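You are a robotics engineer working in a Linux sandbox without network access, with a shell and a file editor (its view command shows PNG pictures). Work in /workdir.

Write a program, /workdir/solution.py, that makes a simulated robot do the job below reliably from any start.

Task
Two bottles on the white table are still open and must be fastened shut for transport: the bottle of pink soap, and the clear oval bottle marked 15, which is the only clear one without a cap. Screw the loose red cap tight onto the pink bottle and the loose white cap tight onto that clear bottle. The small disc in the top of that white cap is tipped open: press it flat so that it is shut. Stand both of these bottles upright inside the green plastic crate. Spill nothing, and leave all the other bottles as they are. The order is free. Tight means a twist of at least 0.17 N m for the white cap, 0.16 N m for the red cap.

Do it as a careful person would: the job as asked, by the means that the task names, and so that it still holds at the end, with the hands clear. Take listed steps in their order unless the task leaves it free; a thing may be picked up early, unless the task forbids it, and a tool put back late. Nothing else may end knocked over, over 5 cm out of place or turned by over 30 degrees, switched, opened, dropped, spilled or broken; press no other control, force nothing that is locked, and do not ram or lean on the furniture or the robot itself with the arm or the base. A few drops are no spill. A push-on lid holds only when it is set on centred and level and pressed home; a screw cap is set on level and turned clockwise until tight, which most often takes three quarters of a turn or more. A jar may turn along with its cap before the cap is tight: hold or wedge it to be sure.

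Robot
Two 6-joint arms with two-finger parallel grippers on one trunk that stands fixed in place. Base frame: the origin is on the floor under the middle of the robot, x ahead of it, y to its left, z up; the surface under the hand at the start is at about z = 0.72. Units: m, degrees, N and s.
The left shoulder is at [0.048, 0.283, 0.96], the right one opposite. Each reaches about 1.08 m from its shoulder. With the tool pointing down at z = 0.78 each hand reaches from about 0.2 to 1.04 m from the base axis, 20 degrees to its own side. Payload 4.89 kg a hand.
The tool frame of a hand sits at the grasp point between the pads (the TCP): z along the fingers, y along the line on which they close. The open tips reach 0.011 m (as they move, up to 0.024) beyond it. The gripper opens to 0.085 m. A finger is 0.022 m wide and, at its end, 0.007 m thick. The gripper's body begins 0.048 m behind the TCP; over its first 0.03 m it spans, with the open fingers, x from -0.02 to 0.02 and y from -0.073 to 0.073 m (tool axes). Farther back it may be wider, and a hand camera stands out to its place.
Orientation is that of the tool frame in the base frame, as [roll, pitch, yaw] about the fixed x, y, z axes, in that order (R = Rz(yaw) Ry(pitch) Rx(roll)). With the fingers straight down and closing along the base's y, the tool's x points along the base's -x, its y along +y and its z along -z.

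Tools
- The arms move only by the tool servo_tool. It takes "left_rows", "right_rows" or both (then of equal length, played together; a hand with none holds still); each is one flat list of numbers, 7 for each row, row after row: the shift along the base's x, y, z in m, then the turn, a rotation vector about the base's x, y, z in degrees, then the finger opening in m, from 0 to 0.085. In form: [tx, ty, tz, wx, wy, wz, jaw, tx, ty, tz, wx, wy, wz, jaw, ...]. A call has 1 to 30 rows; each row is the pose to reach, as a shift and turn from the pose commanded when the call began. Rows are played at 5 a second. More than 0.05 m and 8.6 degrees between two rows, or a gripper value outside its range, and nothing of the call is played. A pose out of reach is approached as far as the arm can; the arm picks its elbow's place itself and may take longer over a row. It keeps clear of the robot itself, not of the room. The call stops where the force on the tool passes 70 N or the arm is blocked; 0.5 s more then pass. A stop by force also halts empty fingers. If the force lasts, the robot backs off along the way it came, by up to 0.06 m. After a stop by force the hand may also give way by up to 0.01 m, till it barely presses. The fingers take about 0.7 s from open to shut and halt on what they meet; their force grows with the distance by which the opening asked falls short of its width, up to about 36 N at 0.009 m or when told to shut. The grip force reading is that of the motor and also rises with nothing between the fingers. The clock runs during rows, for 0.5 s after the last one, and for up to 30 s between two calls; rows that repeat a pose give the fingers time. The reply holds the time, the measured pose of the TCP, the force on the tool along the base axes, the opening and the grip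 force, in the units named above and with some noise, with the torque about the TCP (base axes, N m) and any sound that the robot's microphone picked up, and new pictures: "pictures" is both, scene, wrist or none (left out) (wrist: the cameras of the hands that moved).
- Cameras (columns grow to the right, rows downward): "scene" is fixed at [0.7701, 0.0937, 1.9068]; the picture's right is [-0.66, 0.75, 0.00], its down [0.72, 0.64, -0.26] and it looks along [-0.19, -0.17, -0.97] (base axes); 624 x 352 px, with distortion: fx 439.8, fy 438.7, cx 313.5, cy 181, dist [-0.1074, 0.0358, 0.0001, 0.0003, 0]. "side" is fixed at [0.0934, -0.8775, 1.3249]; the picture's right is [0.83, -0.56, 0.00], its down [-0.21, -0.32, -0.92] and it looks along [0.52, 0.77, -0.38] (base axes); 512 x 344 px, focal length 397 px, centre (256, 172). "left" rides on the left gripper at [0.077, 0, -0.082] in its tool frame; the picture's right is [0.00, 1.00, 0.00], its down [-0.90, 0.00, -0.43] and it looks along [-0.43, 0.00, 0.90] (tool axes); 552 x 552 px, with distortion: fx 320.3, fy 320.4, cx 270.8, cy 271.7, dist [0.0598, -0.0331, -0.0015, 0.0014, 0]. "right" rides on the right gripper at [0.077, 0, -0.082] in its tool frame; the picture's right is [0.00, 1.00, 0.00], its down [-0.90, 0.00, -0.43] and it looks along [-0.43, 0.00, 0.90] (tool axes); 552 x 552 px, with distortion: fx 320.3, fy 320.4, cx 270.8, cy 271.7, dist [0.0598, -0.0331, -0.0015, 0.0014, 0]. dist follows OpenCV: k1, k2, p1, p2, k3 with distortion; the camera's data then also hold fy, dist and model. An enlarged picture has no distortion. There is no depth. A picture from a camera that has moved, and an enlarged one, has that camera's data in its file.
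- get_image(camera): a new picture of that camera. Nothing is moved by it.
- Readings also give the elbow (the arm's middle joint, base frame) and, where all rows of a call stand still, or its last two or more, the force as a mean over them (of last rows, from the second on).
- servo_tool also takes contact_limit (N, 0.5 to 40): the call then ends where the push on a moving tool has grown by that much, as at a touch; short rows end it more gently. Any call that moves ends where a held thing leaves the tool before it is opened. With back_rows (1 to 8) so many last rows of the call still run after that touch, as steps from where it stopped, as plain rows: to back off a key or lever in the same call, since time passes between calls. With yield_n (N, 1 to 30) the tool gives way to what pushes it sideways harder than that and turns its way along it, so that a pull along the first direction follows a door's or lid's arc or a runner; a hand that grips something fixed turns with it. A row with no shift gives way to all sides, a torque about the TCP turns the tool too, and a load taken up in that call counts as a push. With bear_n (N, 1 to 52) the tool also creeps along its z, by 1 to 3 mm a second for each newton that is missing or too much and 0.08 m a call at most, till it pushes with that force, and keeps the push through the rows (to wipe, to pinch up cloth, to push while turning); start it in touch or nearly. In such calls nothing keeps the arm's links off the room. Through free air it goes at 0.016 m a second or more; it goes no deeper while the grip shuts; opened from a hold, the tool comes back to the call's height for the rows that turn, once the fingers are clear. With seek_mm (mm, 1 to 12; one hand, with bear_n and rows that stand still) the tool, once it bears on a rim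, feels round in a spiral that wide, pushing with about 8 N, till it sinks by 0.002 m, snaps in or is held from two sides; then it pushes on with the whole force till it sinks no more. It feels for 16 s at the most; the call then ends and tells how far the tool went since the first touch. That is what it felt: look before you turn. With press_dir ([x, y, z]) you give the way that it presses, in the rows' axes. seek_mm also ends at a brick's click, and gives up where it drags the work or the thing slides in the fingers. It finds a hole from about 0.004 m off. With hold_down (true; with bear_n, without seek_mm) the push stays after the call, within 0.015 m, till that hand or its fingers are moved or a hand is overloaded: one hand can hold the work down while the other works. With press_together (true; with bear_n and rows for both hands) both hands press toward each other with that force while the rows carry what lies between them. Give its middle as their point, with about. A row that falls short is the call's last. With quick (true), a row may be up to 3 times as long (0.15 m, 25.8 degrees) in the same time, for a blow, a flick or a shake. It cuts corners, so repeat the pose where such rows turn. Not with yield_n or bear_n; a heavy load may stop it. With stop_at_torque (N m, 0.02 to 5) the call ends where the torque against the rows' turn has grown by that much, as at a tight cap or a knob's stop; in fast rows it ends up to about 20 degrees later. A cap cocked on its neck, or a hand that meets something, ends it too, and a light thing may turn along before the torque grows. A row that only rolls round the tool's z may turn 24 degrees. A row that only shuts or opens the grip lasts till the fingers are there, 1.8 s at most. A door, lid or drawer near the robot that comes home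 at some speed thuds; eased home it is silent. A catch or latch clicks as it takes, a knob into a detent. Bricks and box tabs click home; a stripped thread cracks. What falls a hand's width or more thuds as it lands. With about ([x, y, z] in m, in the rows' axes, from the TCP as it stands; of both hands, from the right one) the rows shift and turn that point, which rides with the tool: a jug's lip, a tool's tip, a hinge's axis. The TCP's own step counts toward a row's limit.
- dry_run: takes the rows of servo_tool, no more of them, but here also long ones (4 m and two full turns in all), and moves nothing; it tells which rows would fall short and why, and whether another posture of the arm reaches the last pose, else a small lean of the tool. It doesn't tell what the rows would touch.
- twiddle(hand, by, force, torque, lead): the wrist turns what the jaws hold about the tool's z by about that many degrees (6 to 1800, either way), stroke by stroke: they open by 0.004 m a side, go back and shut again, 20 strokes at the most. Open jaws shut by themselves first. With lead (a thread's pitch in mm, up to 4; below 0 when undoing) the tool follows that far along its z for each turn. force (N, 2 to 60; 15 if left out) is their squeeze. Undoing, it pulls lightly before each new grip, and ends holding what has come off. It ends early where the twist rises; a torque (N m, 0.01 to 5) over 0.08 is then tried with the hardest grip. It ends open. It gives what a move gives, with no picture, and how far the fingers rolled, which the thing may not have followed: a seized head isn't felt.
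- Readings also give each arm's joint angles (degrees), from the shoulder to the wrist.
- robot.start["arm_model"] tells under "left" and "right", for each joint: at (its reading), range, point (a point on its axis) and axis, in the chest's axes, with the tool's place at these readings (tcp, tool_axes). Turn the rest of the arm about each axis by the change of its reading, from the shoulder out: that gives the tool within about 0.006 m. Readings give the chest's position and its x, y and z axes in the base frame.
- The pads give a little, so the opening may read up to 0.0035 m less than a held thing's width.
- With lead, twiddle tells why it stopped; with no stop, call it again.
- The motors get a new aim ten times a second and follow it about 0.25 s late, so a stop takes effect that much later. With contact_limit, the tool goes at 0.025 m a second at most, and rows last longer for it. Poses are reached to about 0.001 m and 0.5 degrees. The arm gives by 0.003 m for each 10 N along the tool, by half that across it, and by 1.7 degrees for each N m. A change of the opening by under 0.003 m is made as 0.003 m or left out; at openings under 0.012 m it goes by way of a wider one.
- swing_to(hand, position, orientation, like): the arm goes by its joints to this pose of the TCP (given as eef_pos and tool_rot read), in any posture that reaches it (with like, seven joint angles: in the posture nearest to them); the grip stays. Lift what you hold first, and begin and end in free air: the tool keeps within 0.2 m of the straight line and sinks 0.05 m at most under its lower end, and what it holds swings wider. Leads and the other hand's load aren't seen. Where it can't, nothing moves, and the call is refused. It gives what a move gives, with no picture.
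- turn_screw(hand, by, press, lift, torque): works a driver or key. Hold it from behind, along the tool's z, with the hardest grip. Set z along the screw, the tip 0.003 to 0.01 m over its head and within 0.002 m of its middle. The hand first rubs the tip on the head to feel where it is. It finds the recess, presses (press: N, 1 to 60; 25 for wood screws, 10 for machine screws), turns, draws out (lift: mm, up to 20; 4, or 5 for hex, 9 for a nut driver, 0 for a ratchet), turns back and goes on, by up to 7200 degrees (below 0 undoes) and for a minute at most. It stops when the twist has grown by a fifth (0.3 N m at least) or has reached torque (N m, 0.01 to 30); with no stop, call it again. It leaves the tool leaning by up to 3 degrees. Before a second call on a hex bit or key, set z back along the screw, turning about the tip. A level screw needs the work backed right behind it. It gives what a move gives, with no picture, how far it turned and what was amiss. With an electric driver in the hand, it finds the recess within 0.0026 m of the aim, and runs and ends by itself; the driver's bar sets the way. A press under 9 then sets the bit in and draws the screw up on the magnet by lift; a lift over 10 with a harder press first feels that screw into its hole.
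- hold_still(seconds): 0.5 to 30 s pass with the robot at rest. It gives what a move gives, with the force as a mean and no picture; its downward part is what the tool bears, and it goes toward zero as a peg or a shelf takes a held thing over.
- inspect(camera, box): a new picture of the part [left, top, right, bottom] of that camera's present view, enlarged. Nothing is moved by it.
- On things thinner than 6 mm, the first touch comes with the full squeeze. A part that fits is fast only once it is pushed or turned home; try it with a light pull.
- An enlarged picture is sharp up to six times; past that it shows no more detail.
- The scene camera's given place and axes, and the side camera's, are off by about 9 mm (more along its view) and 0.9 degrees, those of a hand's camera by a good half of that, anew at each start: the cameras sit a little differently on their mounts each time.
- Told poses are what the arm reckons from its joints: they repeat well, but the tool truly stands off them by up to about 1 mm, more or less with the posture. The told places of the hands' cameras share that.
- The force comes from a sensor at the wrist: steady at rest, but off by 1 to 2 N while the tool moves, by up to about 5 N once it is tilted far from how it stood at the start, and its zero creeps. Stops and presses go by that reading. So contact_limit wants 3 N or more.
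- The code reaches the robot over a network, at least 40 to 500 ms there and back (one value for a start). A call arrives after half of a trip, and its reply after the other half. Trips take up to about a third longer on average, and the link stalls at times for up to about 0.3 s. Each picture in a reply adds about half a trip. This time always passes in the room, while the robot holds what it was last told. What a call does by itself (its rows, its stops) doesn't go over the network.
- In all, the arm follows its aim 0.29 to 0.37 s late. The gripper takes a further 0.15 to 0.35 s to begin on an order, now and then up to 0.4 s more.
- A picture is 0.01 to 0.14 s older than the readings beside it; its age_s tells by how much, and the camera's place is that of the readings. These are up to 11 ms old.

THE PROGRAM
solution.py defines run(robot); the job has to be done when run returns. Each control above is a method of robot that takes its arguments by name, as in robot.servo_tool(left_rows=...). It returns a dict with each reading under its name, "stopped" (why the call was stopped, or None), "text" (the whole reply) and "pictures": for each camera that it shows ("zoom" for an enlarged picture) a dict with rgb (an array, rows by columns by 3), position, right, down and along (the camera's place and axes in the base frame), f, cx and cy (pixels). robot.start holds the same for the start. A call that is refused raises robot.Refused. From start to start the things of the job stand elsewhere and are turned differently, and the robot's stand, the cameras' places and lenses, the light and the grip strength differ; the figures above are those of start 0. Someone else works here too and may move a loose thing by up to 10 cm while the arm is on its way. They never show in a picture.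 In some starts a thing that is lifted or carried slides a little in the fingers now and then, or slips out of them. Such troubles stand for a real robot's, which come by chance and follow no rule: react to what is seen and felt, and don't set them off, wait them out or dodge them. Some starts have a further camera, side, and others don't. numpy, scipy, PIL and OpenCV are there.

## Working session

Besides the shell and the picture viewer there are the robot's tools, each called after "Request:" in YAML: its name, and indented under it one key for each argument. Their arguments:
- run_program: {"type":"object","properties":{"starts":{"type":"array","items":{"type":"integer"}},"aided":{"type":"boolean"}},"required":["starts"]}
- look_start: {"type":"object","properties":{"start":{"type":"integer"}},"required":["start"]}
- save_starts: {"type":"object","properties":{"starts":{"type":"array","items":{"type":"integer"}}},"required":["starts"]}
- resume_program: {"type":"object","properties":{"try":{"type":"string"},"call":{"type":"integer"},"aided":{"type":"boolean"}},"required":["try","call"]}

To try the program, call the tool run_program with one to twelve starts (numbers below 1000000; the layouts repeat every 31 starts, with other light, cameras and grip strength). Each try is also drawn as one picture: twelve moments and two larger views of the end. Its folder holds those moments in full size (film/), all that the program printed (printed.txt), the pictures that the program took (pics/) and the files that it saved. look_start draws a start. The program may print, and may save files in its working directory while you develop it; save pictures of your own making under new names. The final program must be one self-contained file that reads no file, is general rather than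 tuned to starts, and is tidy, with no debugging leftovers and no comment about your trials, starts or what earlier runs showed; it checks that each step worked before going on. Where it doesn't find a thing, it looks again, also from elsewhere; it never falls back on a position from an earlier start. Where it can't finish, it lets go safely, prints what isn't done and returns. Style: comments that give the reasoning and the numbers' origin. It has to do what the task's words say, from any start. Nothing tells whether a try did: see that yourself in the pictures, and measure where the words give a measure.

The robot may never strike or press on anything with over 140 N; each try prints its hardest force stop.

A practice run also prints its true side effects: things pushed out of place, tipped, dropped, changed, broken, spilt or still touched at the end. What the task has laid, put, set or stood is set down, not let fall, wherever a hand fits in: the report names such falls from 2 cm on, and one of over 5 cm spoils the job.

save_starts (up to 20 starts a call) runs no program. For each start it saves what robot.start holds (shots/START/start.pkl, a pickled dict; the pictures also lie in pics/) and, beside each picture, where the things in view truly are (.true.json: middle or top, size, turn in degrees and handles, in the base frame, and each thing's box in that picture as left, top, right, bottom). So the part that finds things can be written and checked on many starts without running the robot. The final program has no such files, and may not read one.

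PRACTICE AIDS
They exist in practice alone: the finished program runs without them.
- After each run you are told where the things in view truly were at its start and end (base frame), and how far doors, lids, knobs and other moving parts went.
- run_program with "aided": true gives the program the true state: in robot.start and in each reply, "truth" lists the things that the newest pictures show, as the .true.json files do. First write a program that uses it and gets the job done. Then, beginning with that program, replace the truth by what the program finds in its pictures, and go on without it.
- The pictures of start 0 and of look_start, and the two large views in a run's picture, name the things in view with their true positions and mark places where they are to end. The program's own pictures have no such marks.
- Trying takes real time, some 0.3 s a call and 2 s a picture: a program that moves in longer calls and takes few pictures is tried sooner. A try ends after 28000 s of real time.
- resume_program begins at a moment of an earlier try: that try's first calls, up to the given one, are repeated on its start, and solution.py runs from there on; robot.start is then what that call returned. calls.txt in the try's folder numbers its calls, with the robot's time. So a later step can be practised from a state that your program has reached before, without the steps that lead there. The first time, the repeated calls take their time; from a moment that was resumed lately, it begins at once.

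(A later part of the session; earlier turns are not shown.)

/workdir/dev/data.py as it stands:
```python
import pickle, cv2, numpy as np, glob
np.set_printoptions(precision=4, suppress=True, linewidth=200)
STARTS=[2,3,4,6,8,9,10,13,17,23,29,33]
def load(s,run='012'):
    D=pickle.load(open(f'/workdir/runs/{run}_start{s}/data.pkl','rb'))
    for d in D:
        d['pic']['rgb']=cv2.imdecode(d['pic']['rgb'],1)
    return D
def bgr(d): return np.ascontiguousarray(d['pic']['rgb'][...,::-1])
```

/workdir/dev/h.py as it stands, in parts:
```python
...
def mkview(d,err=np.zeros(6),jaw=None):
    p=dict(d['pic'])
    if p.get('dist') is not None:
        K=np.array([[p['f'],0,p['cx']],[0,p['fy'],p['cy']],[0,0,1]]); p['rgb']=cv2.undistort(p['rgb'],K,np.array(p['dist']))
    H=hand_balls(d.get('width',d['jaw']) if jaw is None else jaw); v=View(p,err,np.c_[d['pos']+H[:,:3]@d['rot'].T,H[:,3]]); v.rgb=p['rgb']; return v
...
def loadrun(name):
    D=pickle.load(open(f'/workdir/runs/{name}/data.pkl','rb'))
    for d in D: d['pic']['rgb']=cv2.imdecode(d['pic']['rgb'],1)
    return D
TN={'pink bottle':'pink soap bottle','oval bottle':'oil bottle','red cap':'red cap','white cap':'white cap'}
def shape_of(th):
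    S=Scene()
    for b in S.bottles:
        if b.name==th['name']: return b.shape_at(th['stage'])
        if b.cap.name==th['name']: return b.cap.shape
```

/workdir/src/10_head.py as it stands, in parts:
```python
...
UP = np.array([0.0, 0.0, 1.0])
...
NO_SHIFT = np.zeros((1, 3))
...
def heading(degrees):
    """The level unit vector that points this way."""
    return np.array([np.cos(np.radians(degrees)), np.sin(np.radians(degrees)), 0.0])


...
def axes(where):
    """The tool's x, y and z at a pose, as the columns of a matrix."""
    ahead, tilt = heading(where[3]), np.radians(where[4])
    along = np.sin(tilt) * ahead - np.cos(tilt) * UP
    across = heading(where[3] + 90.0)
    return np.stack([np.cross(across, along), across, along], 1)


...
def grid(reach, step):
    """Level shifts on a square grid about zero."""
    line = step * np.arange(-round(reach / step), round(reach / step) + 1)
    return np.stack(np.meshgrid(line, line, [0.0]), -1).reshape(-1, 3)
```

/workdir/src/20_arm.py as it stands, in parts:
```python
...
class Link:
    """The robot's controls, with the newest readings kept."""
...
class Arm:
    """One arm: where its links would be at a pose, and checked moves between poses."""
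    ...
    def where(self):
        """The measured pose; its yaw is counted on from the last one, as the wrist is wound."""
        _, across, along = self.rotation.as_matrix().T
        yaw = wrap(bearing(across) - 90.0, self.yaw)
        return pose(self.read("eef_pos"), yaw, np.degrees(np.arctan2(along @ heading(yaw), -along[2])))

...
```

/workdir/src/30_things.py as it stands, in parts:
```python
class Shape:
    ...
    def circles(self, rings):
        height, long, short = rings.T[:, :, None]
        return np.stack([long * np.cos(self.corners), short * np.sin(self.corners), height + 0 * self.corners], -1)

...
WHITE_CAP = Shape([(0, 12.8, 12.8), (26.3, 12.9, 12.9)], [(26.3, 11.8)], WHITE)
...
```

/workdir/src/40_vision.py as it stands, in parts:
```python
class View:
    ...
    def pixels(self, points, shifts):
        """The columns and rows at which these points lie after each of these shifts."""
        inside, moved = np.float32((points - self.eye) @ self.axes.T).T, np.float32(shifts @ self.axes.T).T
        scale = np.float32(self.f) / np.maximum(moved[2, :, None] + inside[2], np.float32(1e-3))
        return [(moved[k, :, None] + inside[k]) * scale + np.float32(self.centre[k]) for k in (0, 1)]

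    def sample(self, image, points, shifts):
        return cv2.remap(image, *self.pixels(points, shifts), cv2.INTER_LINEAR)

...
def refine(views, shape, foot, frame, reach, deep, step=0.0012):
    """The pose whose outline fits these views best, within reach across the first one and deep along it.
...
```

View /workdir/dev/m1.png

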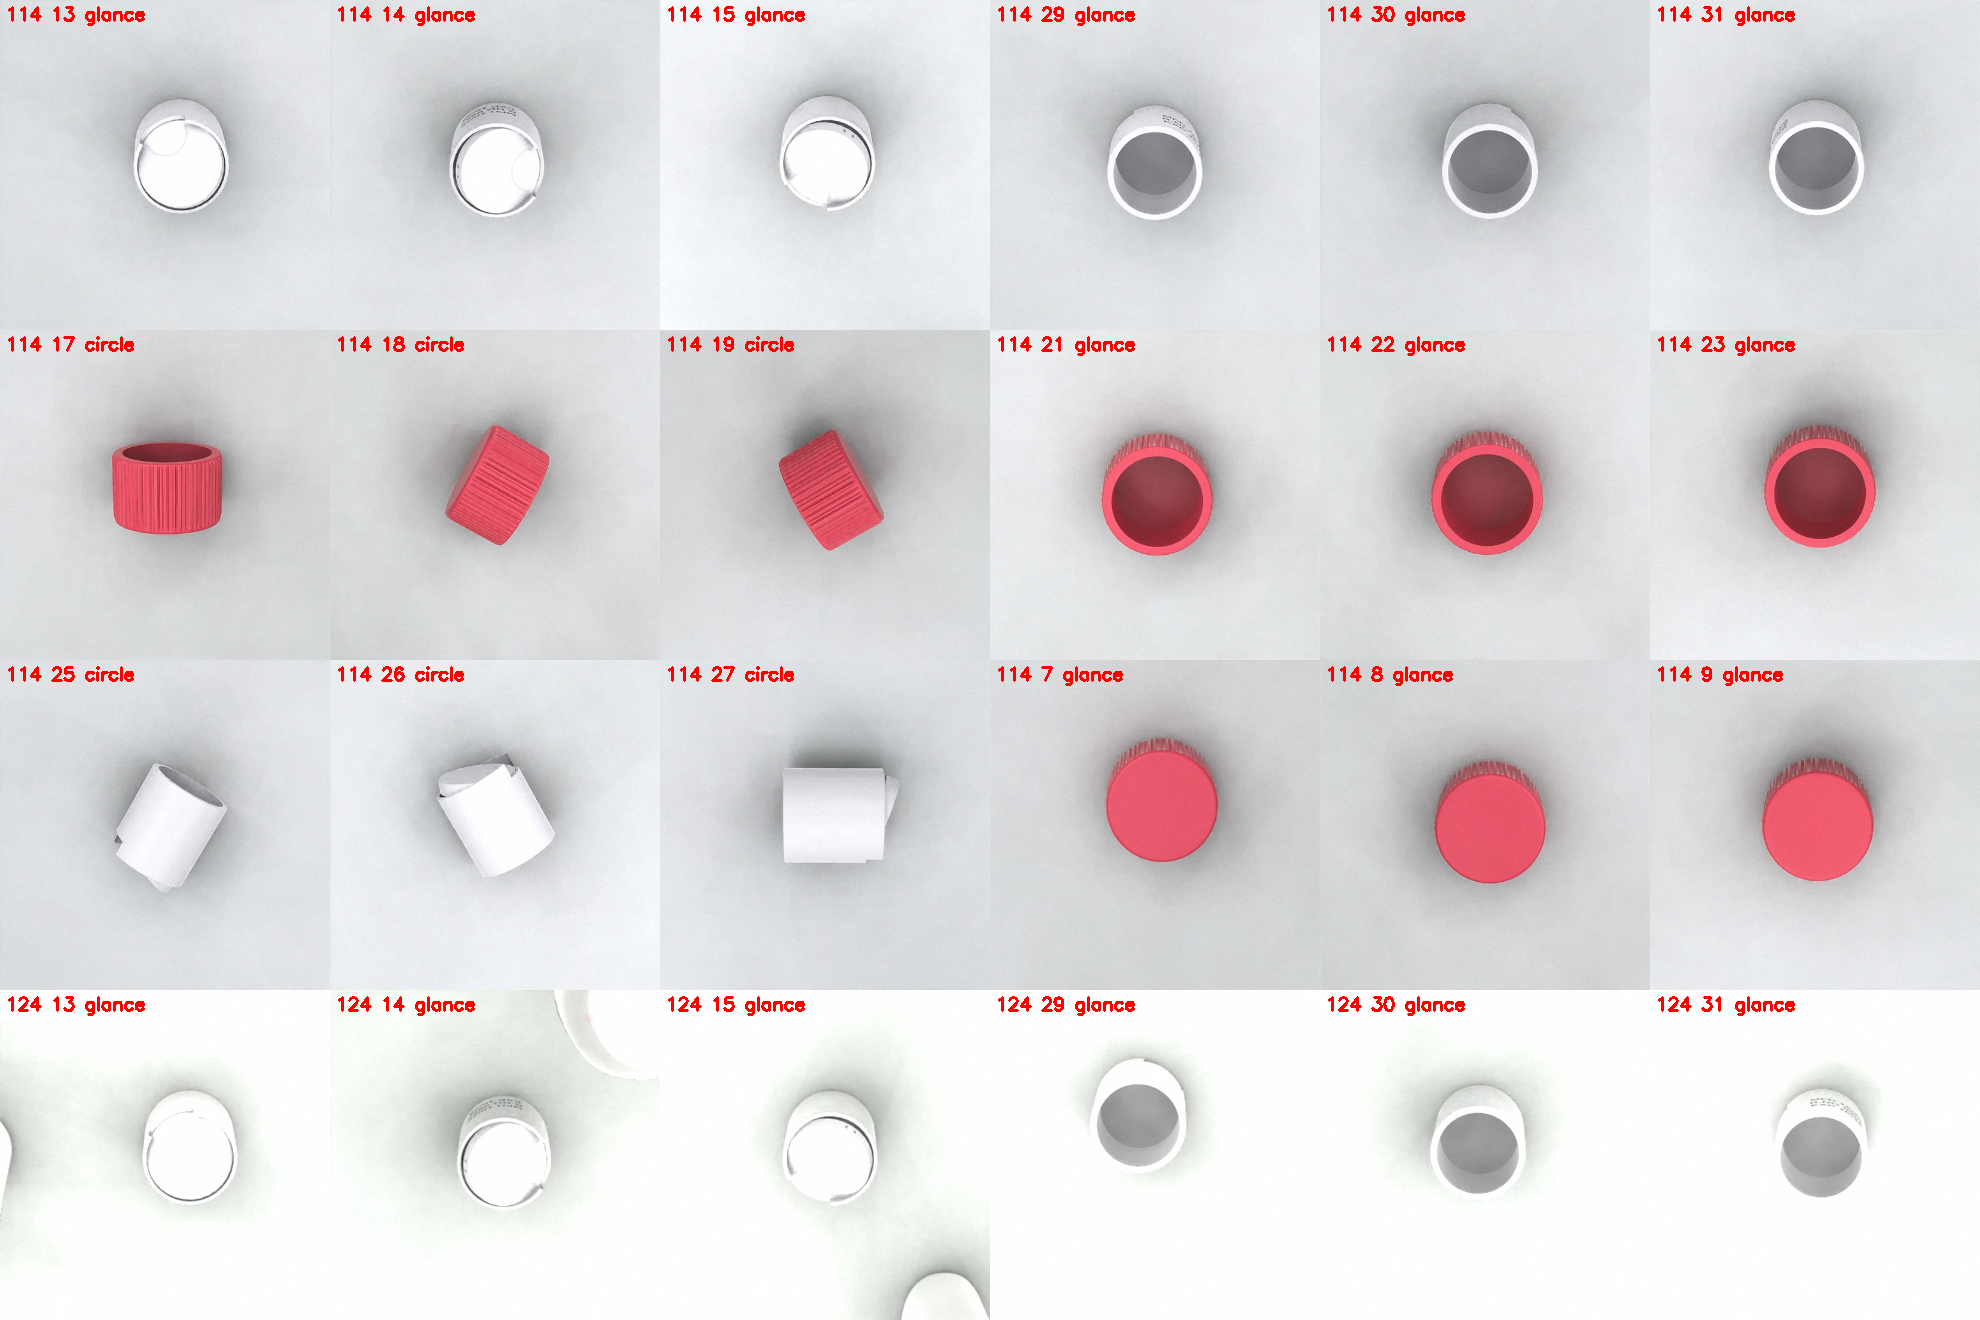

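```bash
cd /workdir; grep -n "TROUBLE" runs/019_start118/trace.txt; awk '/TROUBLE/{print NR}' runs/019_start118/trace.txt | head -1 | xargs -I{} sh -c 'sed -n "$(({}-16)),{}p" runs/019_start118/trace.txt' | cut -c1-420; cat dev/bench1.py
```

```text
128:###  131.4 TROUBLE the left arm fell short of [   0.434    0.097    0.79  -169.647  -60.655] [   0.4358    0.0979    0.7906 -169.4834  -56.5001] [ 0.3498 -0.5498  1.1998 -0.3012  0.7   ]
#70 113.7 left n2 [0.0, 0.0, 0.04, 0.4255, 0.0777, -0.0, 0.0] {} -> [0.462, 0.1079, 0.79] [-179.8, 30.1, 10.3] F[1.6, 1.4, -2.6] T[-0.13, 0.37, 0.08] w0.0296 []
#71 116.8 left n12 [-0.0278, -0.0108, 0.0003, 16.0573, -89.3231, -0.0171, 0.0] {} -> [0.4356, 0.098, 0.7908] [179.8, -56.6, 10.7] F[-1.5, -2.0, -0.3] T[0.18, -0.11, 0.25] w0.0296 []
#72 117.9 left n2 [0.0, 0.0, 0.0, 0.0, 0.0, 0.0, 0.0] {} -> [0.4358, 0.0979, 0.7906] [179.9, -56.5, 10.6] F[-1.2, -2.2, -0.1] T[0.19, -0.06, 0.28] w0.0296 []
#73 119.0 left n2 [0.0, 0.0, 0.0, 0.0, 0.0, 0.0, 0.0] {} -> [0.4358, 0.0979, 0.7906] [179.9, -56.5, 10.6] F[-1.3, -2.1, 0.2] T[0.17, -0.05, 0.27] w0.0296 []
#74 119.8 left n1 [-0.0016, -0.0008, -0.0003, 0.8068, -4.076, -0.1614, 0.0] {} -> [0.4358, 0.0979, 0.7906] [179.9, -56.5, 10.6] F[-1.4, -2.1, 0.0] T[0.17, -0.07, 0.27] w0.0296 []
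#75 120.9 left n2 [0.0, 0.0, 0.0, 0.0, 0.0, 0.0, 0.0] {} -> [0.4358, 0.0979, 0.7906] [179.9, -56.5, 10.6] F[-1.4, -2.1, -0.1] T[0.18, -0.09, 0.27] w0.0296 []
#76 122.0 left n2 [0.0, 0.0, 0.0, 0.0, 0.0, 0.0, 0.0] {} -> [0.4358, 0.0979, 0.7906] [179.9, -56.5, 10.6] F[-1.3, -1.9, 0.1] T[0.16, -0.06, 0.24] w0.0296 []
#77 122.9 left n1 [-0.0016, -0.0008, -0.0003, 0.8068, -4.076, -0.1614, 0.0] {} -> [0.4358, 0.0979, 0.7906] [179.9, -56.5, 10.6] F[-1.3, -2.2, 0.0] T[0.18, -0.07, 0.27] w0.0296 []
#78 124.0 left n2 [0.0, 0.0, 0.0, 0.0, 0.0, 0.0, 0.0] {} -> [0.4358, 0.0979, 0.7906] [179.9, -56.5, 10.6] F[-1.1, -2.1, -0.1] T[0.18, -0.05, 0.27] w0.0296 []
#79 125.1 left n2 [0.0, 0.0, 0.0, 0.0, 0.0, 0.0, 0.0] {} -> [0.4358, 0.0979, 0.7906] [179.9, -56.5, 10.6] F[-1.3, -2.0, -0.2] T[0.17, -0.08, 0.26] w0.0296 []
#80 126.0 left n1 [-0.0016, -0.0008, -0.0003, 0.8068, -4.076, -0.1614, 0.0] {} -> [0.4358, 0.0979, 0.7906] [179.9, -56.5, 10.6] F[-1.2, -2.0, -0.2] T[0.17, -0.08, 0.25] w0.0296 []
#81 127.1 left n2 [0.0, 0.0, 0.0, 0.0, 0.0, 0.0, 0.0] {} -> [0.4358, 0.0979, 0.7906] [179.9, -56.5, 10.6] F[-1.5, -2.2, -0.2] T[0.19, -0.1, 0.27] w0.0296 []
#82 128.2 left n2 [0.0, 0.0, 0.0, 0.0, 0.0, 0.0, 0.0] {} -> [0.4358, 0.0979, 0.7906] [179.9, -56.5, 10.6] F[-1.3, -2.1, -0.2] T[0.18, -0.09, 0.27] w0.0296 []
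#83 129.1 left n1 [-0.0016, -0.0008, -0.0003, 0.8068, -4.076, -0.1614, 0.0] {} -> [0.4358, 0.0979, 0.7906] [179.9, -56.5, 10.6] F[-1.2, -2.0, -0.2] T[0.17, -0.08, 0.26] w0.0296 []
#84 130.3 left n2 [0.0, 0.0, 0.0, 0.0, 0.0, 0.0, 0.0] {} -> [0.4358, 0.0979, 0.7906] [179.9, -56.5, 10.6] F[-1.4, -2.0, 0.2] T[0.16, -0.05, 0.24] w0.0296 []
#85 131.4 left n2 [0.0, 0.0, 0.0, 0.0, 0.0, 0.0, 0.0] {} -> [0.4358, 0.0979, 0.7906] [179.9, -56.5, 10.6] F[-1.2, -2.1, -0.1] T[0.18, -0.07, 0.27] w0.0296 []
###  131.4 TROUBLE the left arm fell short of [   0.434    0.097    0.79  -169.647  -60.655] [   0.4358    0.0979    0.7906 -169.4834  -56.5001] [ 0.3498 -0.5498  1.1998 -0.3012  0.7   ]
# overview benchmark: rank of the true candidate, before and after polishing
from h import *
import glob
from itertools import groupby
np.set_printoptions(precision=3,suppress=True,linewidth=200)
import h; h.CLIP=float(sys.argv[1]); RUNS=sorted(os.path.basename(x) for x in glob.glob('/workdir/runs/018_*'))
places=[np.array([x, y, TABLE]) for x in np.arange(0.28, 0.82, 0.084) for y in np.arange(-0.63, 0.64, 0.084)]
for run in RUNS:
    D=loadrun(run); err={s:[d['err'] for d in D if d['side']==s][-1] for s in {d['side'] for d in D}}
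    G=[list(g) for k,g in groupby(D,lambda d:d['tag']=='overview') if k][0][:4]
    V=[mkview(d,err[d['side']]) for d in G]; [v.drop_borders() for v in V]; T=D[8]['truth']; T={**[d for d in D if 'white cap' in d['truth']][0]['truth'],**T}
    C=Crate(); C.foot=np.array([*T['plastic crate']['centre'][:2],0.72]); C.frame=upright(T['plastic crate']['yaw'])
    out=run[-3:]; t0=time.time()
    for nm in ('oil bottle','white cap'):
        sh=SH[nm]; f=tfoot(T[nm]); found=[]
        for p in places:
            p=p+[0,0,0.012*(C.outside(p)<0)]
            vs=[v for v in V if not C.hides(p,v.eye)]
            found+=[(*e,vs) for e in search(vs,sh,p,sh.rests(False))]
        found.sort(key=lambda e:-e[0]); top=[]
        for e in found:
            if len(top)<12 and all(apart(e[1],o[1])>0.015 for o in top): top.append(e)
        ok=[apart(e[1],f)<0.012 for e in top]
        pol=[refine(e[3],sh,e[1],e[2],0.004,0.002,0.002)[0] for e in top]
        out+=f" | {nm[:5]} "+(f"rank {ok.index(True)} {top[ok.index(True)][0]:.2f}/{max(e[0] for e,o in zip(top,ok) if not o):.2f} pol {pol[ok.index(True)]:.2f}/{max(e for e,o in zip(pol,ok) if not o):.2f}" if any(ok) else f"none {top[0][0]:.2f}")
    print(out,round(time.time()-t0,1),flush=True)
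```

```bash
cd /workdir/dev; cat > t19.py <<'E'
from h import *
S=pickle.load(open('/workdir/shots/0/start.pkl','rb'))
m=S['arm_model']['left']
for k in m: print(k,m[k])
class R: start=S
a=Arm(Link(R),'left'); print(vars(a).keys(), a.upper_arm,a.forearm,a.wrist_offset,a.wrist_link,a.hand_length)
def info(where):
    self=a; frame=axes(where); centre = where[:3] - self.hand_length * frame[:, 2]
    facing = self.facing(centre); ahead, sideways = heading(facing), heading(facing + 90.0)
    bend = np.cross(frame[:, 2], sideways); bend /= np.linalg.norm(bend); wrist = centre - self.wrist_link * bend
    out, high = (wrist - self.shoulder) @ ahead, wrist[2] - self.shoulder[2]
    cosine = (out ** 2 + high ** 2 - self.upper_arm ** 2 - self.forearm ** 2) / (2 * self.upper_arm * self.forearm)
    print(where,centre.round(3),wrist.round(3),'facing',round(facing),'out',round(out,3),round(high,3),'elbow',np.degrees(np.arccos(cosine)).round(), 'j6',np.degrees(np.arccos(frame[:,2]@sideways)).round())
info(np.array([0.4358,0.0979,0.7906,-169.4834,-56.5])); info(np.array([0.497,0.0607,0.7441,-144.4348,-60.7028]))
E
python3 t19.py
```

```text
at [4.92, -4.32, 0.0, 86.53, 82.2, 90.0, 4.92]
range [[-170.0, 170.0], [-95.0, 112.0], [0.0, 0.0], [2.0, 164.0], [-66.0, 273.0], [-170.0, 170.0], [-175.0, 175.0]]
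point [[0.06, 0.42, 0.0], [0.0482, 0.2825, 0.0], [0.0482, 0.2825, 0.0], [0.0275, 0.4158, 0.4238], [0.4144, 0.3825, 0.4769], [0.4036, 0.2559, 0.4769], [0.5032, 0.2474, 0.3769]]
axis [[0.0, 0.0, -1.0], [0.0858, 0.9963, 0.0], [0.0, 0.0, 0.0], [0.0858, 0.9963, 0.0], [-0.0858, -0.9963, 0.0], [0.9963, -0.0858, -0.0003], [0.0003, 0.0, 1.0]]
slides [False, False, False, False, False, False, False]
tcp [0.5031, 0.2474, 0.2349]
tool_axes [[-1.0, -0.0001, 0.0003], [-0.0001, 1.0, 0.0], [-0.0003, 0.0, -1.0]]
dict_keys(['link', 'side', 'shoulder', 'upper_arm', 'forearm', 'wrist_offset', 'wrist_link', 'hand_length', 'jaw', 'opening', 'yaw']) 0.4250109930756488 0.39194401338736884 -0.13401194999999994 0.09999077999999997 0.24197015
[   0.4358    0.0979    0.7906 -169.4834  -56.5   ] [0.237 0.061 0.924] [0.183 0.113 0.858] facing -44 out 0.302 -0.102 elbow 134.0 j6 47.0
[   0.497     0.0607    0.7441 -144.4348  -60.7028] [ 0.325 -0.062  0.863] [0.259 0.009 0.84 ] facing -47 out 0.436 -0.12 elbow 113.0 j6 30.0
```

```bash
cd /workdir/dev; cat > t20.py <<'E'
from h import *
import glob
RUNS=sorted(os.path.basename(x) for x in glob.glob('/workdir/runs/018_*'))
rows=[]
for run in RUNS:
    D=loadrun(run)
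    idx=[i for i,d in enumerate(D) if d['thing'] and d['thing']['name']=='oval bottle' and d['side']=='right' and d['by']=='circle']
    print(run,[(i,D[i]['thing']['stage']) for i in idx])
    opn=[i for i in idx if D[i]['thing']['stage']==2][:3]; sh=[i for i in idx if D[i]['thing']['stage']==3][:3]
    if len(sh)<3: continue
    ims=[]
    for i in (opn if len(opn)==3 else sh)+sh:
        d=D[i]; v=mkview(d,d['err']); th=d['thing']; top=th['foot']+UP*shape_of(th).height
        c=np.squeeze(v.pixels(top[None],NO_SHIFT)); r=int(v.f*0.02/np.linalg.norm(top-v.eye))
        im=cv2.getRectSubPix(np.ascontiguousarray(v.rgb[...,::-1]),(2*r,2*r),tuple(map(float,c))); im=cv2.resize(im,(220,220)); cv2.putText(im,f"{run[-3:]} {i} {th['stage']} {2*r}",(5,20),0,0.5,(0,0,255),1); ims.append(im)
    rows.append(np.hstack(ims))
cv2.imwrite('m1.png',np.vstack(rows[:8]))
E
python3 t20.py
```

```text
018_start113 [(38, 2), (39, 2), (40, 2), (42, 3), (43, 3), (44, 3), (65, 5), (66, 5), (67, 5), (77, 5), (78, 5), (79, 5)]
018_start114 [(38, 2), (39, 2), (40, 2), (42, 3), (43, 3), (44, 3), (63, 5), (64, 5), (65, 5)]
018_start115 []
018_start116 [(51, 3), (52, 3), (53, 3), (63, 5), (64, 5), (65, 5)]
018_start117 [(13, 0), (14, 0), (15, 0), (47, 2), (48, 2), (49, 2), (51, 3), (52, 3), (53, 3)]
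018_start118 [(38, 2), (39, 2), (40, 2), (42, 3), (43, 3), (44, 3), (62, 5), (63, 5), (64, 5)]
018_start119 []
018_start120 [(38, 2), (39, 2), (40, 2), (42, 3), (43, 3), (44, 3), (63, 5), (64, 5), (65, 5)]
018_start121 [(44, 2), (45, 2), (46, 2), (48, 3), (49, 3), (50, 3), (69, 5), (70, 5), (71, 5)]
018_start122 [(29, 2), (30, 2), (31, 2), (33, 3), (34, 3), (35, 3), (63, 5), (64, 5), (65, 5)]
018_start123 [(38, 2), (39, 2), (40, 2), (42, 3), (43, 3), (44, 3), (62, 5), (63, 5), (64, 5)]
018_start124 [(10, 0), (11, 0), (12, 0), (22, 0), (23, 0), (24, 0), (37, 0), (38, 0), (39, 0), (77, 2), (78, 2), (79, 2), (81, 3), (82, 3), (83, 3), (102, 5), (103, 5), (104, 5)]
```

View /workdir/dev/m1.png

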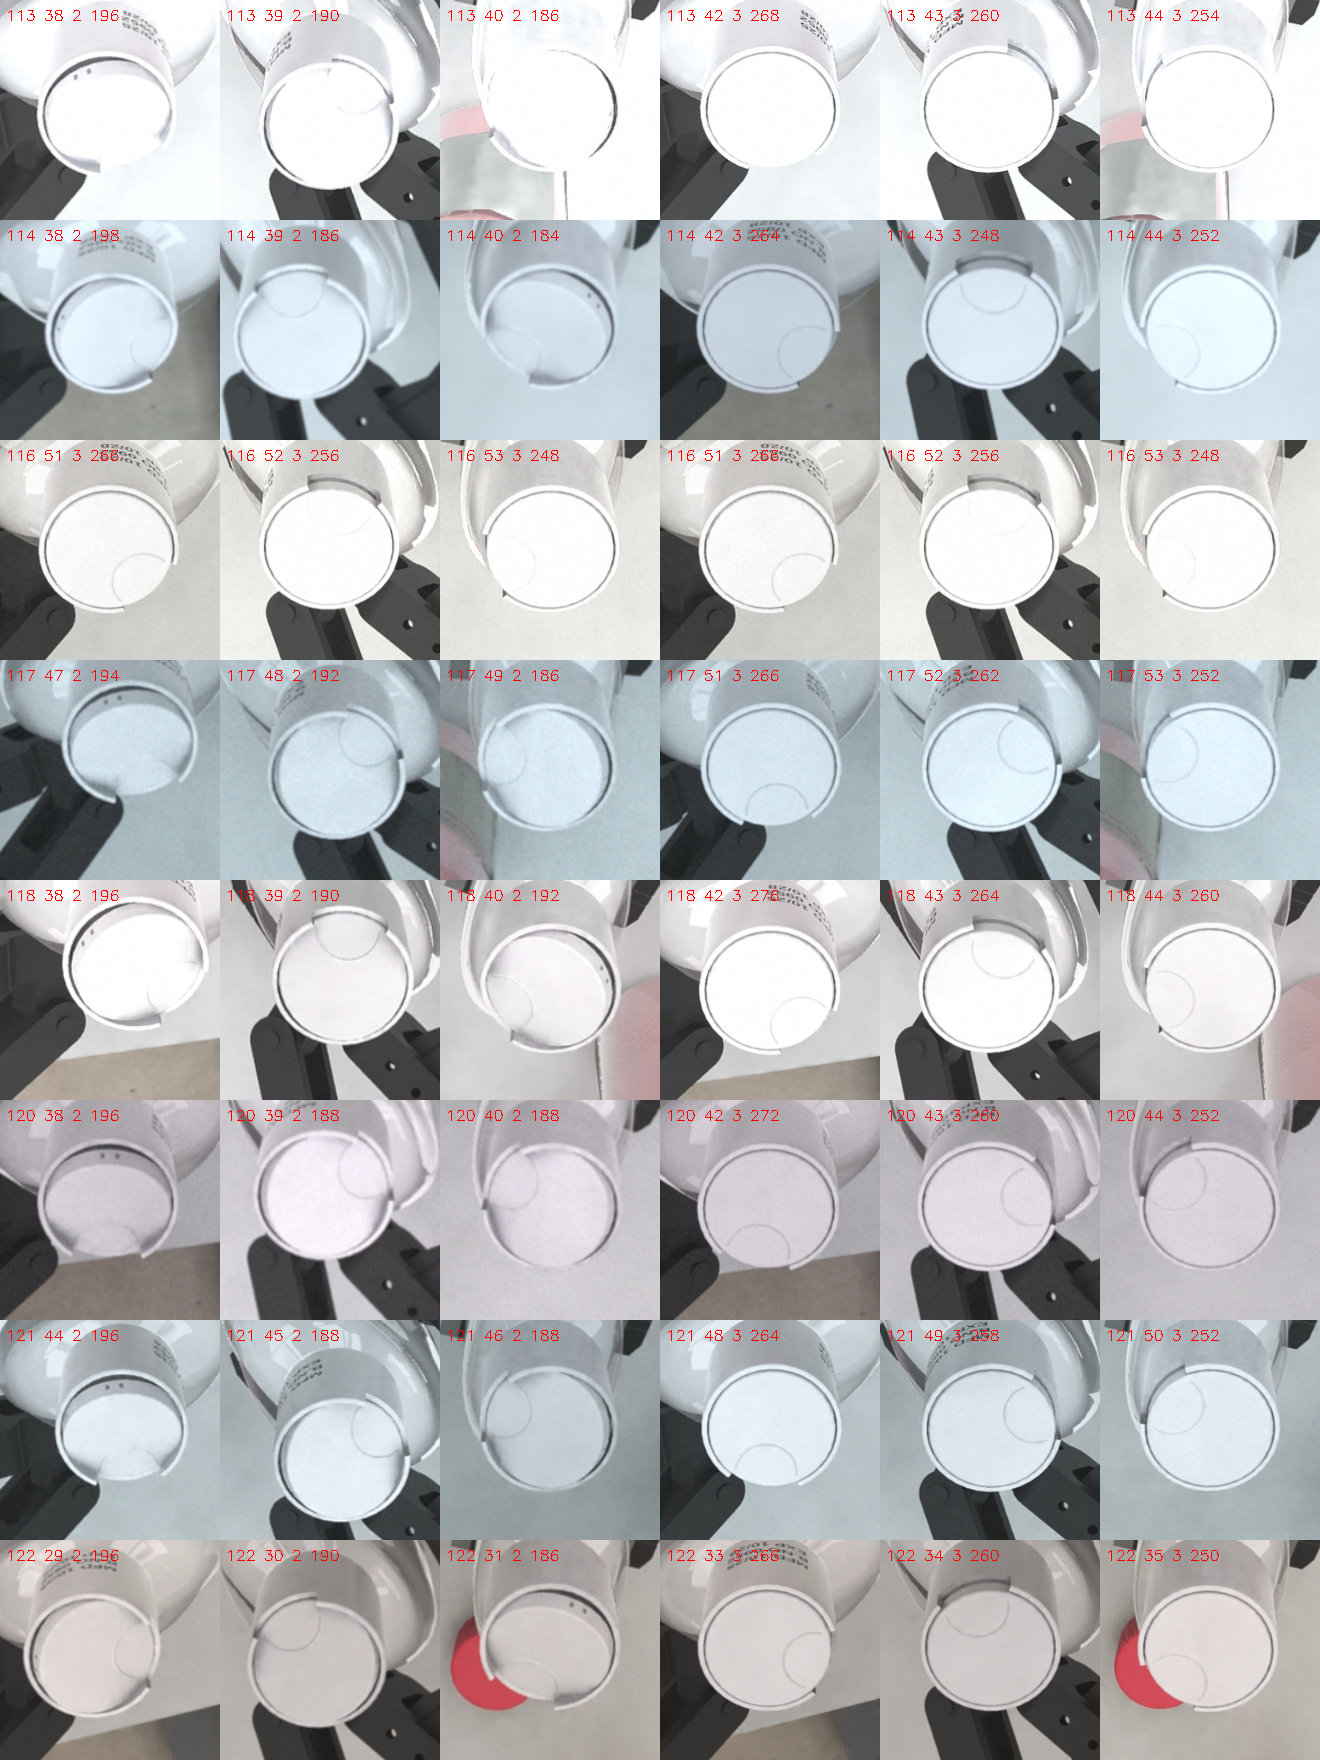

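```bash
cd /workdir/dev; cat > t21.py <<'E'
from h import *
import glob
np.set_printoptions(precision=2,suppress=True,linewidth=200)
def bright(v,pts): return v.sample(np.ascontiguousarray(v.colours[...,2]),pts,NO_SHIFT)[0]
RUNS=sorted(os.path.basename(x) for x in glob.glob('/workdir/runs/018_*'))
for run in RUNS:
    D=loadrun(run)
    idx=[i for i,d in enumerate(D) if d['thing'] and d['thing']['name']=='oval bottle' and d['side']=='right' and d['by']=='circle' and d['thing']['stage']>=2]
    out=run[-3:]
    for k in range(0,len(idx)-2,3):
        V=[mkview(D[i],D[idx[k+2]+1]['err'] if idx[k+2]+1<len(D) and D[idx[k+2]+1]['side']=='right' else D[idx[k+2]]['err']) for i in idx[k:k+3]]; th=D[idx[k+2]]['thing']; res=[]
        for v in V:
            s,f,fr=refine([v],WHITE_CAP,th['foot']+0.138*UP,np.eye(3),0.002,0.002)
            pts=f+WHITE_CAP.circles(np.array([[WHITE_CAP.height,r,r] for r in (0.009,0.0097,0.0104)]))[:,:-1]
            b=bright(v,pts.reshape(-1,3)).reshape(3,12,4).mean((0,2))
            res.append(b.min()/np.median(b))
        out+=f" | st{th['stage']} {np.array(res)}"
    print(out)
print('caps')
for run in sorted(os.path.basename(x) for x in glob.glob('/workdir/runs/019_*')):
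    D=loadrun(run)
    idx=[i for i,d in enumerate(D) if d['thing'] and 'cap' in d['thing']['name'] and 'circle' in (d['by'],d['tag'])]
    for k in range(0,len(idx)-2,3):
        V=[mkview(D[i],D[idx[k+2]]['err']) for i in idx[k:k+3]]; th=D[idx[k+2]]['thing']; sh=shape_of(th); tr=D[idx[k+2]]['truth'][th['name']]
        f,fr=th['foot'],th['frame']
        if abs(fr[2,2])<0.9: _,f,fr=refine(V,sh,f,fr,0.02,0.012,0.003)
        s,f,fr=refine(V,sh,f,fr,0.002,0.002)
        res=[]
        for h_,sg in ((0,-1),(sh.height,1)):
            r=[]
            for v in V:
                c=f+h_*fr[:,2]; cos=sg*(v.eye-c)@fr[:,2]/np.linalg.norm(v.eye-c)
                if cos>0.1:
                    face=bright(v,c+(grid(0.006,0.003))@fr.T); skin=bright(v,f+sh.skin@fr.T*0.96)
                    r.append((round(cos,2),round(float(np.median(face)/np.percentile(skin,80)),2)))
            res.append(r)
        print(run[-3:],th['name'],tr.get('tilt'),round(s,2),'foot',res[0],'top',res[1])
E
python3 t21.py 2>&1 | sed 's/np.float64//g'
```

```text
113 | st2 [0.94 0.97 0.94] | st3 [1. 1. 1.] | st5 [1. 1. 1.] | st5 [1. 1. 1.]
114 | st2 [0.88 0.92 0.91] | st3 [0.99 0.99 0.98] | st5 [1.   0.98 0.98]
115
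116 | st3 [0.99 1.   1.  ] | st5 [0.99 1.   1.  ]
117 | st2 [0.82 0.9  0.85] | st3 [0.99 0.98 0.99]
118 | st2 [0.88 0.94 0.91] | st3 [0.99 0.98 0.97] | st5 [0.99 1.   0.99]
119
120 | st2 [0.83 0.88 0.87] | st3 [0.99 0.98 0.99] | st5 [0.99 0.97 0.98]
121 | st2 [0.8  0.86 0.89] | st3 [0.99 0.97 1.  ] | st5 [0.98 0.98 0.99]
122 | st2 [0.86 0.94 0.92] | st3 [1.   0.98 0.98] | st5 [0.98 0.99 0.99]
123 | st2 [0.89 0.91 0.86] | st3 [0.99 0.98 0.99] | st5 [0.98 0.98 0.98]
124 | st2 [0.84 0.87 0.92] | st3 [0.99 0.98 0.98] | st5 [1.   0.99 0.99]
caps
114 red cap 0 0.97 foot [] top [((0.98), 0.95), ((0.97), 0.95), ((0.97), 0.98)]
114 white cap 0 0.7 foot [] top [((0.97), 1.0), ((0.97), 1.02), ((0.97), 1.01)]
114 red cap 90 0.8 foot [((0.1), 1.22)] top [((0.2), 0.51)]
114 red cap 180 0.98 foot [] top [((0.97), 0.59), ((0.97), 0.63), ((0.97), 0.57)]
114 white cap 90 0.71 foot [((0.17), 0.78)] top [((0.16), 0.59)]
114 white cap 180 0.55 foot [] top [((0.97), 0.52), ((0.97), 0.51), ((0.97), 0.53)]
118 red cap 0 0.94 foot [] top [((0.97), 0.98), ((0.97), 0.96), ((0.97), 0.98)]
118 white cap 0 0.75 foot [] top [((0.97), 1.01), ((0.96), 1.04), ((0.97), 1.03)]
118 red cap 90 0.87 foot [((0.18), 1.08)] top [((0.2), 0.53)]
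118 white cap 90 0.74 foot [((0.14), 0.78)] top [((0.2), 0.6)]
118 white cap 180 0.6 foot [] top [((0.96), 0.53), ((0.97), 0.54), ((0.96), 0.48)]
119 red cap 0 0.9 foot [] top [((0.97), 0.95), ((0.97), 0.91), ((0.97), 0.97)]
119 white cap 0 0.77 foot [] top [((0.97), 1.01), ((0.97), 1.01), ((0.97), 1.03)]
119 red cap 90 0.84 foot [((0.12), 1.27)] top [((0.19), 0.54)]
119 red cap 180 1.0 foot [] top [((0.97), 0.62), ((0.97), 0.61), ((0.97), 0.55)]
119 white cap 90 0.77 foot [((0.19), 0.79)] top [((0.14), 0.57)]
119 white cap 90 0.8 foot [((0.2), 0.79)] top [((0.13), 0.55)]
124 red cap 0 0.96 foot [] top [((0.97), 0.96), ((0.97), 0.94), ((0.97), 0.96)]
124 white cap 0 0.72 foot [] top [((0.97), 1.0), ((0.97), 1.0), ((0.97), 1.0)]
124 red cap 90 0.87 foot [((0.1), 1.23), ((0.11), 1.2)] top [((0.21), 0.5)]
124 red cap 180 0.91 foot [] top [((0.97), 0.61), ((0.97), 0.6), ((0.97), 0.56)]
124 white cap 90 0.71 foot [((0.19), 1.0)] top [((0.16), 0.65)]
124 white cap 180 0.44 foot [] top [((0.97), 0.61), ((0.97), 0.6), ((0.97), 0.64)]
```

```bash
cd /workdir/dev; sed -i 's/for r in (0.009,0.0097,0.0104)/for r in eval(sys.argv[1])/' t21.py; sed -i "s/^print('caps')/sys.exit()/" t21.py; python3 t21.py "(0.0098,0.0104,0.011)" &  python3 t21.py "(0.0103,0.0106,0.0109)" > /tmp/b.txt; wait; cat /tmp/b.txt; grep -h "press" /workdir/runs/018_*/log.txt
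```

```text
113 | st2 [0.83 0.92 0.9 ] | st3 [1.   0.99 0.99] | st5 [0.98 0.99 0.99] | st5 [0.99 1.   0.98]
114 | st2 [0.83 0.89 0.83] | st3 [0.98 0.97 0.99] | st5 [0.98 0.98 0.94]
115
116 | st3 [0.98 0.99 0.98] | st5 [0.96 0.98 0.98]
117 | st2 [0.77 0.84 0.81] | st3 [0.98 0.96 0.99]
118 | st2 [0.85 0.91 0.85] | st3 [0.99 0.96 0.97] | st5 [0.99 0.99 0.96]
119
120 | st2 [0.76 0.81 0.81] | st3 [0.98 0.96 0.99] | st5 [0.96 0.96 0.98]
121 | st2 [0.76 0.79 0.83] | st3 [0.99 0.94 1.  ] | st5 [0.94 0.97 0.99]
122 | st2 [0.79 0.89 0.83] | st3 [0.99 0.97 0.98] | st5 [0.98 0.96 0.97]
123 | st2 [0.84 0.85 0.75] | st3 [0.99 0.96 0.99] | st5 [0.97 0.97 0.98]
124 | st2 [0.77 0.8  0.86] | st3 [0.98 0.95 0.99] | st5 [1.   0.98 0.98]
113 | st2 [0.82 0.9  0.88] | st3 [1. 1. 1.] | st5 [0.98 1.   1.  ] | st5 [0.99 1.   0.99]
114 | st2 [0.81 0.87 0.81] | st3 [0.99 0.97 0.99] | st5 [0.98 0.98 0.95]
115
116 | st3 [0.99 0.99 0.99] | st5 [0.97 0.99 0.99]
117 | st2 [0.77 0.81 0.79] | st3 [0.99 0.97 0.99]
118 | st2 [0.81 0.89 0.86] | st3 [0.99 0.96 0.96] | st5 [0.98 0.99 0.96]
119
120 | st2 [0.75 0.79 0.79] | st3 [0.99 0.97 0.99] | st5 [0.98 0.98 0.98]
121 | st2 [0.78 0.76 0.79] | st3 [0.99 0.95 1.  ] | st5 [0.95 0.98 0.99]
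122 | st2 [0.75 0.87 0.81] | st3 [0.99 0.98 0.99] | st5 [0.99 0.97 0.97]
123 | st2 [0.82 0.82 0.67] | st3 [0.99 0.97 0.99] | st5 [0.97 0.97 0.98]
124 | st2 [0.79 0.77 0.84] | st3 [0.99 0.96 0.98] | st5 [0.99 0.98 0.99]
 293.0 press 0.7 0.1 [-5.2 -5.8 43.7]
 307.1 press 0.7 0.1 [-5.  -4.4 43.2]
 254.4 press -0.3 -0.9 [-4.3 -6.1 43.7]
 267.1 press -0.3 -1.1 [-3.3 -6.6 42.8]
 365.1 press -0.4 -0.8 [-3.6 -6.  43.7]
 378.7 press -0.2 -0.9 [-3.7 -6.8 44.1]
 315.5 press -0.9 -1.5 [-4.1 -5.7 42.3]
 330.3 press -0.8 -1.4 [-7.2 -6.  42.8]
 257.3 press -0.6 -1.4 [-2.1 -6.5 44.1]
 270.4 press -0.6 -1.4 [-4.3 -5.9 44.4]
 257.4 press -0.9 -1.5 [-3.5 -7.6 44.8]
 271.1 press -0.8 -1.4 [-4.3 -6.9 43.1]
 262.6 press -0.4 -1.1 [-3.  -5.8 42.6]
 275.5 press -0.4 -1.1 [-3.3 -5.6 42.6]
 189.9 press -0.2 -0.9 [-4.2 -5.6 43.4]
 202.8 press -0.4 -1.1 [-5.1 -5.7 43. ]
 253.6 press 1.4 -1.0 [-2.4 -5.8 42.2]
 266.7 press -0.1 -0.8 [-4.1 -6.9 43.8]
 395.0 press -0.3 -1.2 [-2.8 -7.1 45. ]
 408.3 press -0.4 -1.4 [-4.2 -4.6 42.7]
```

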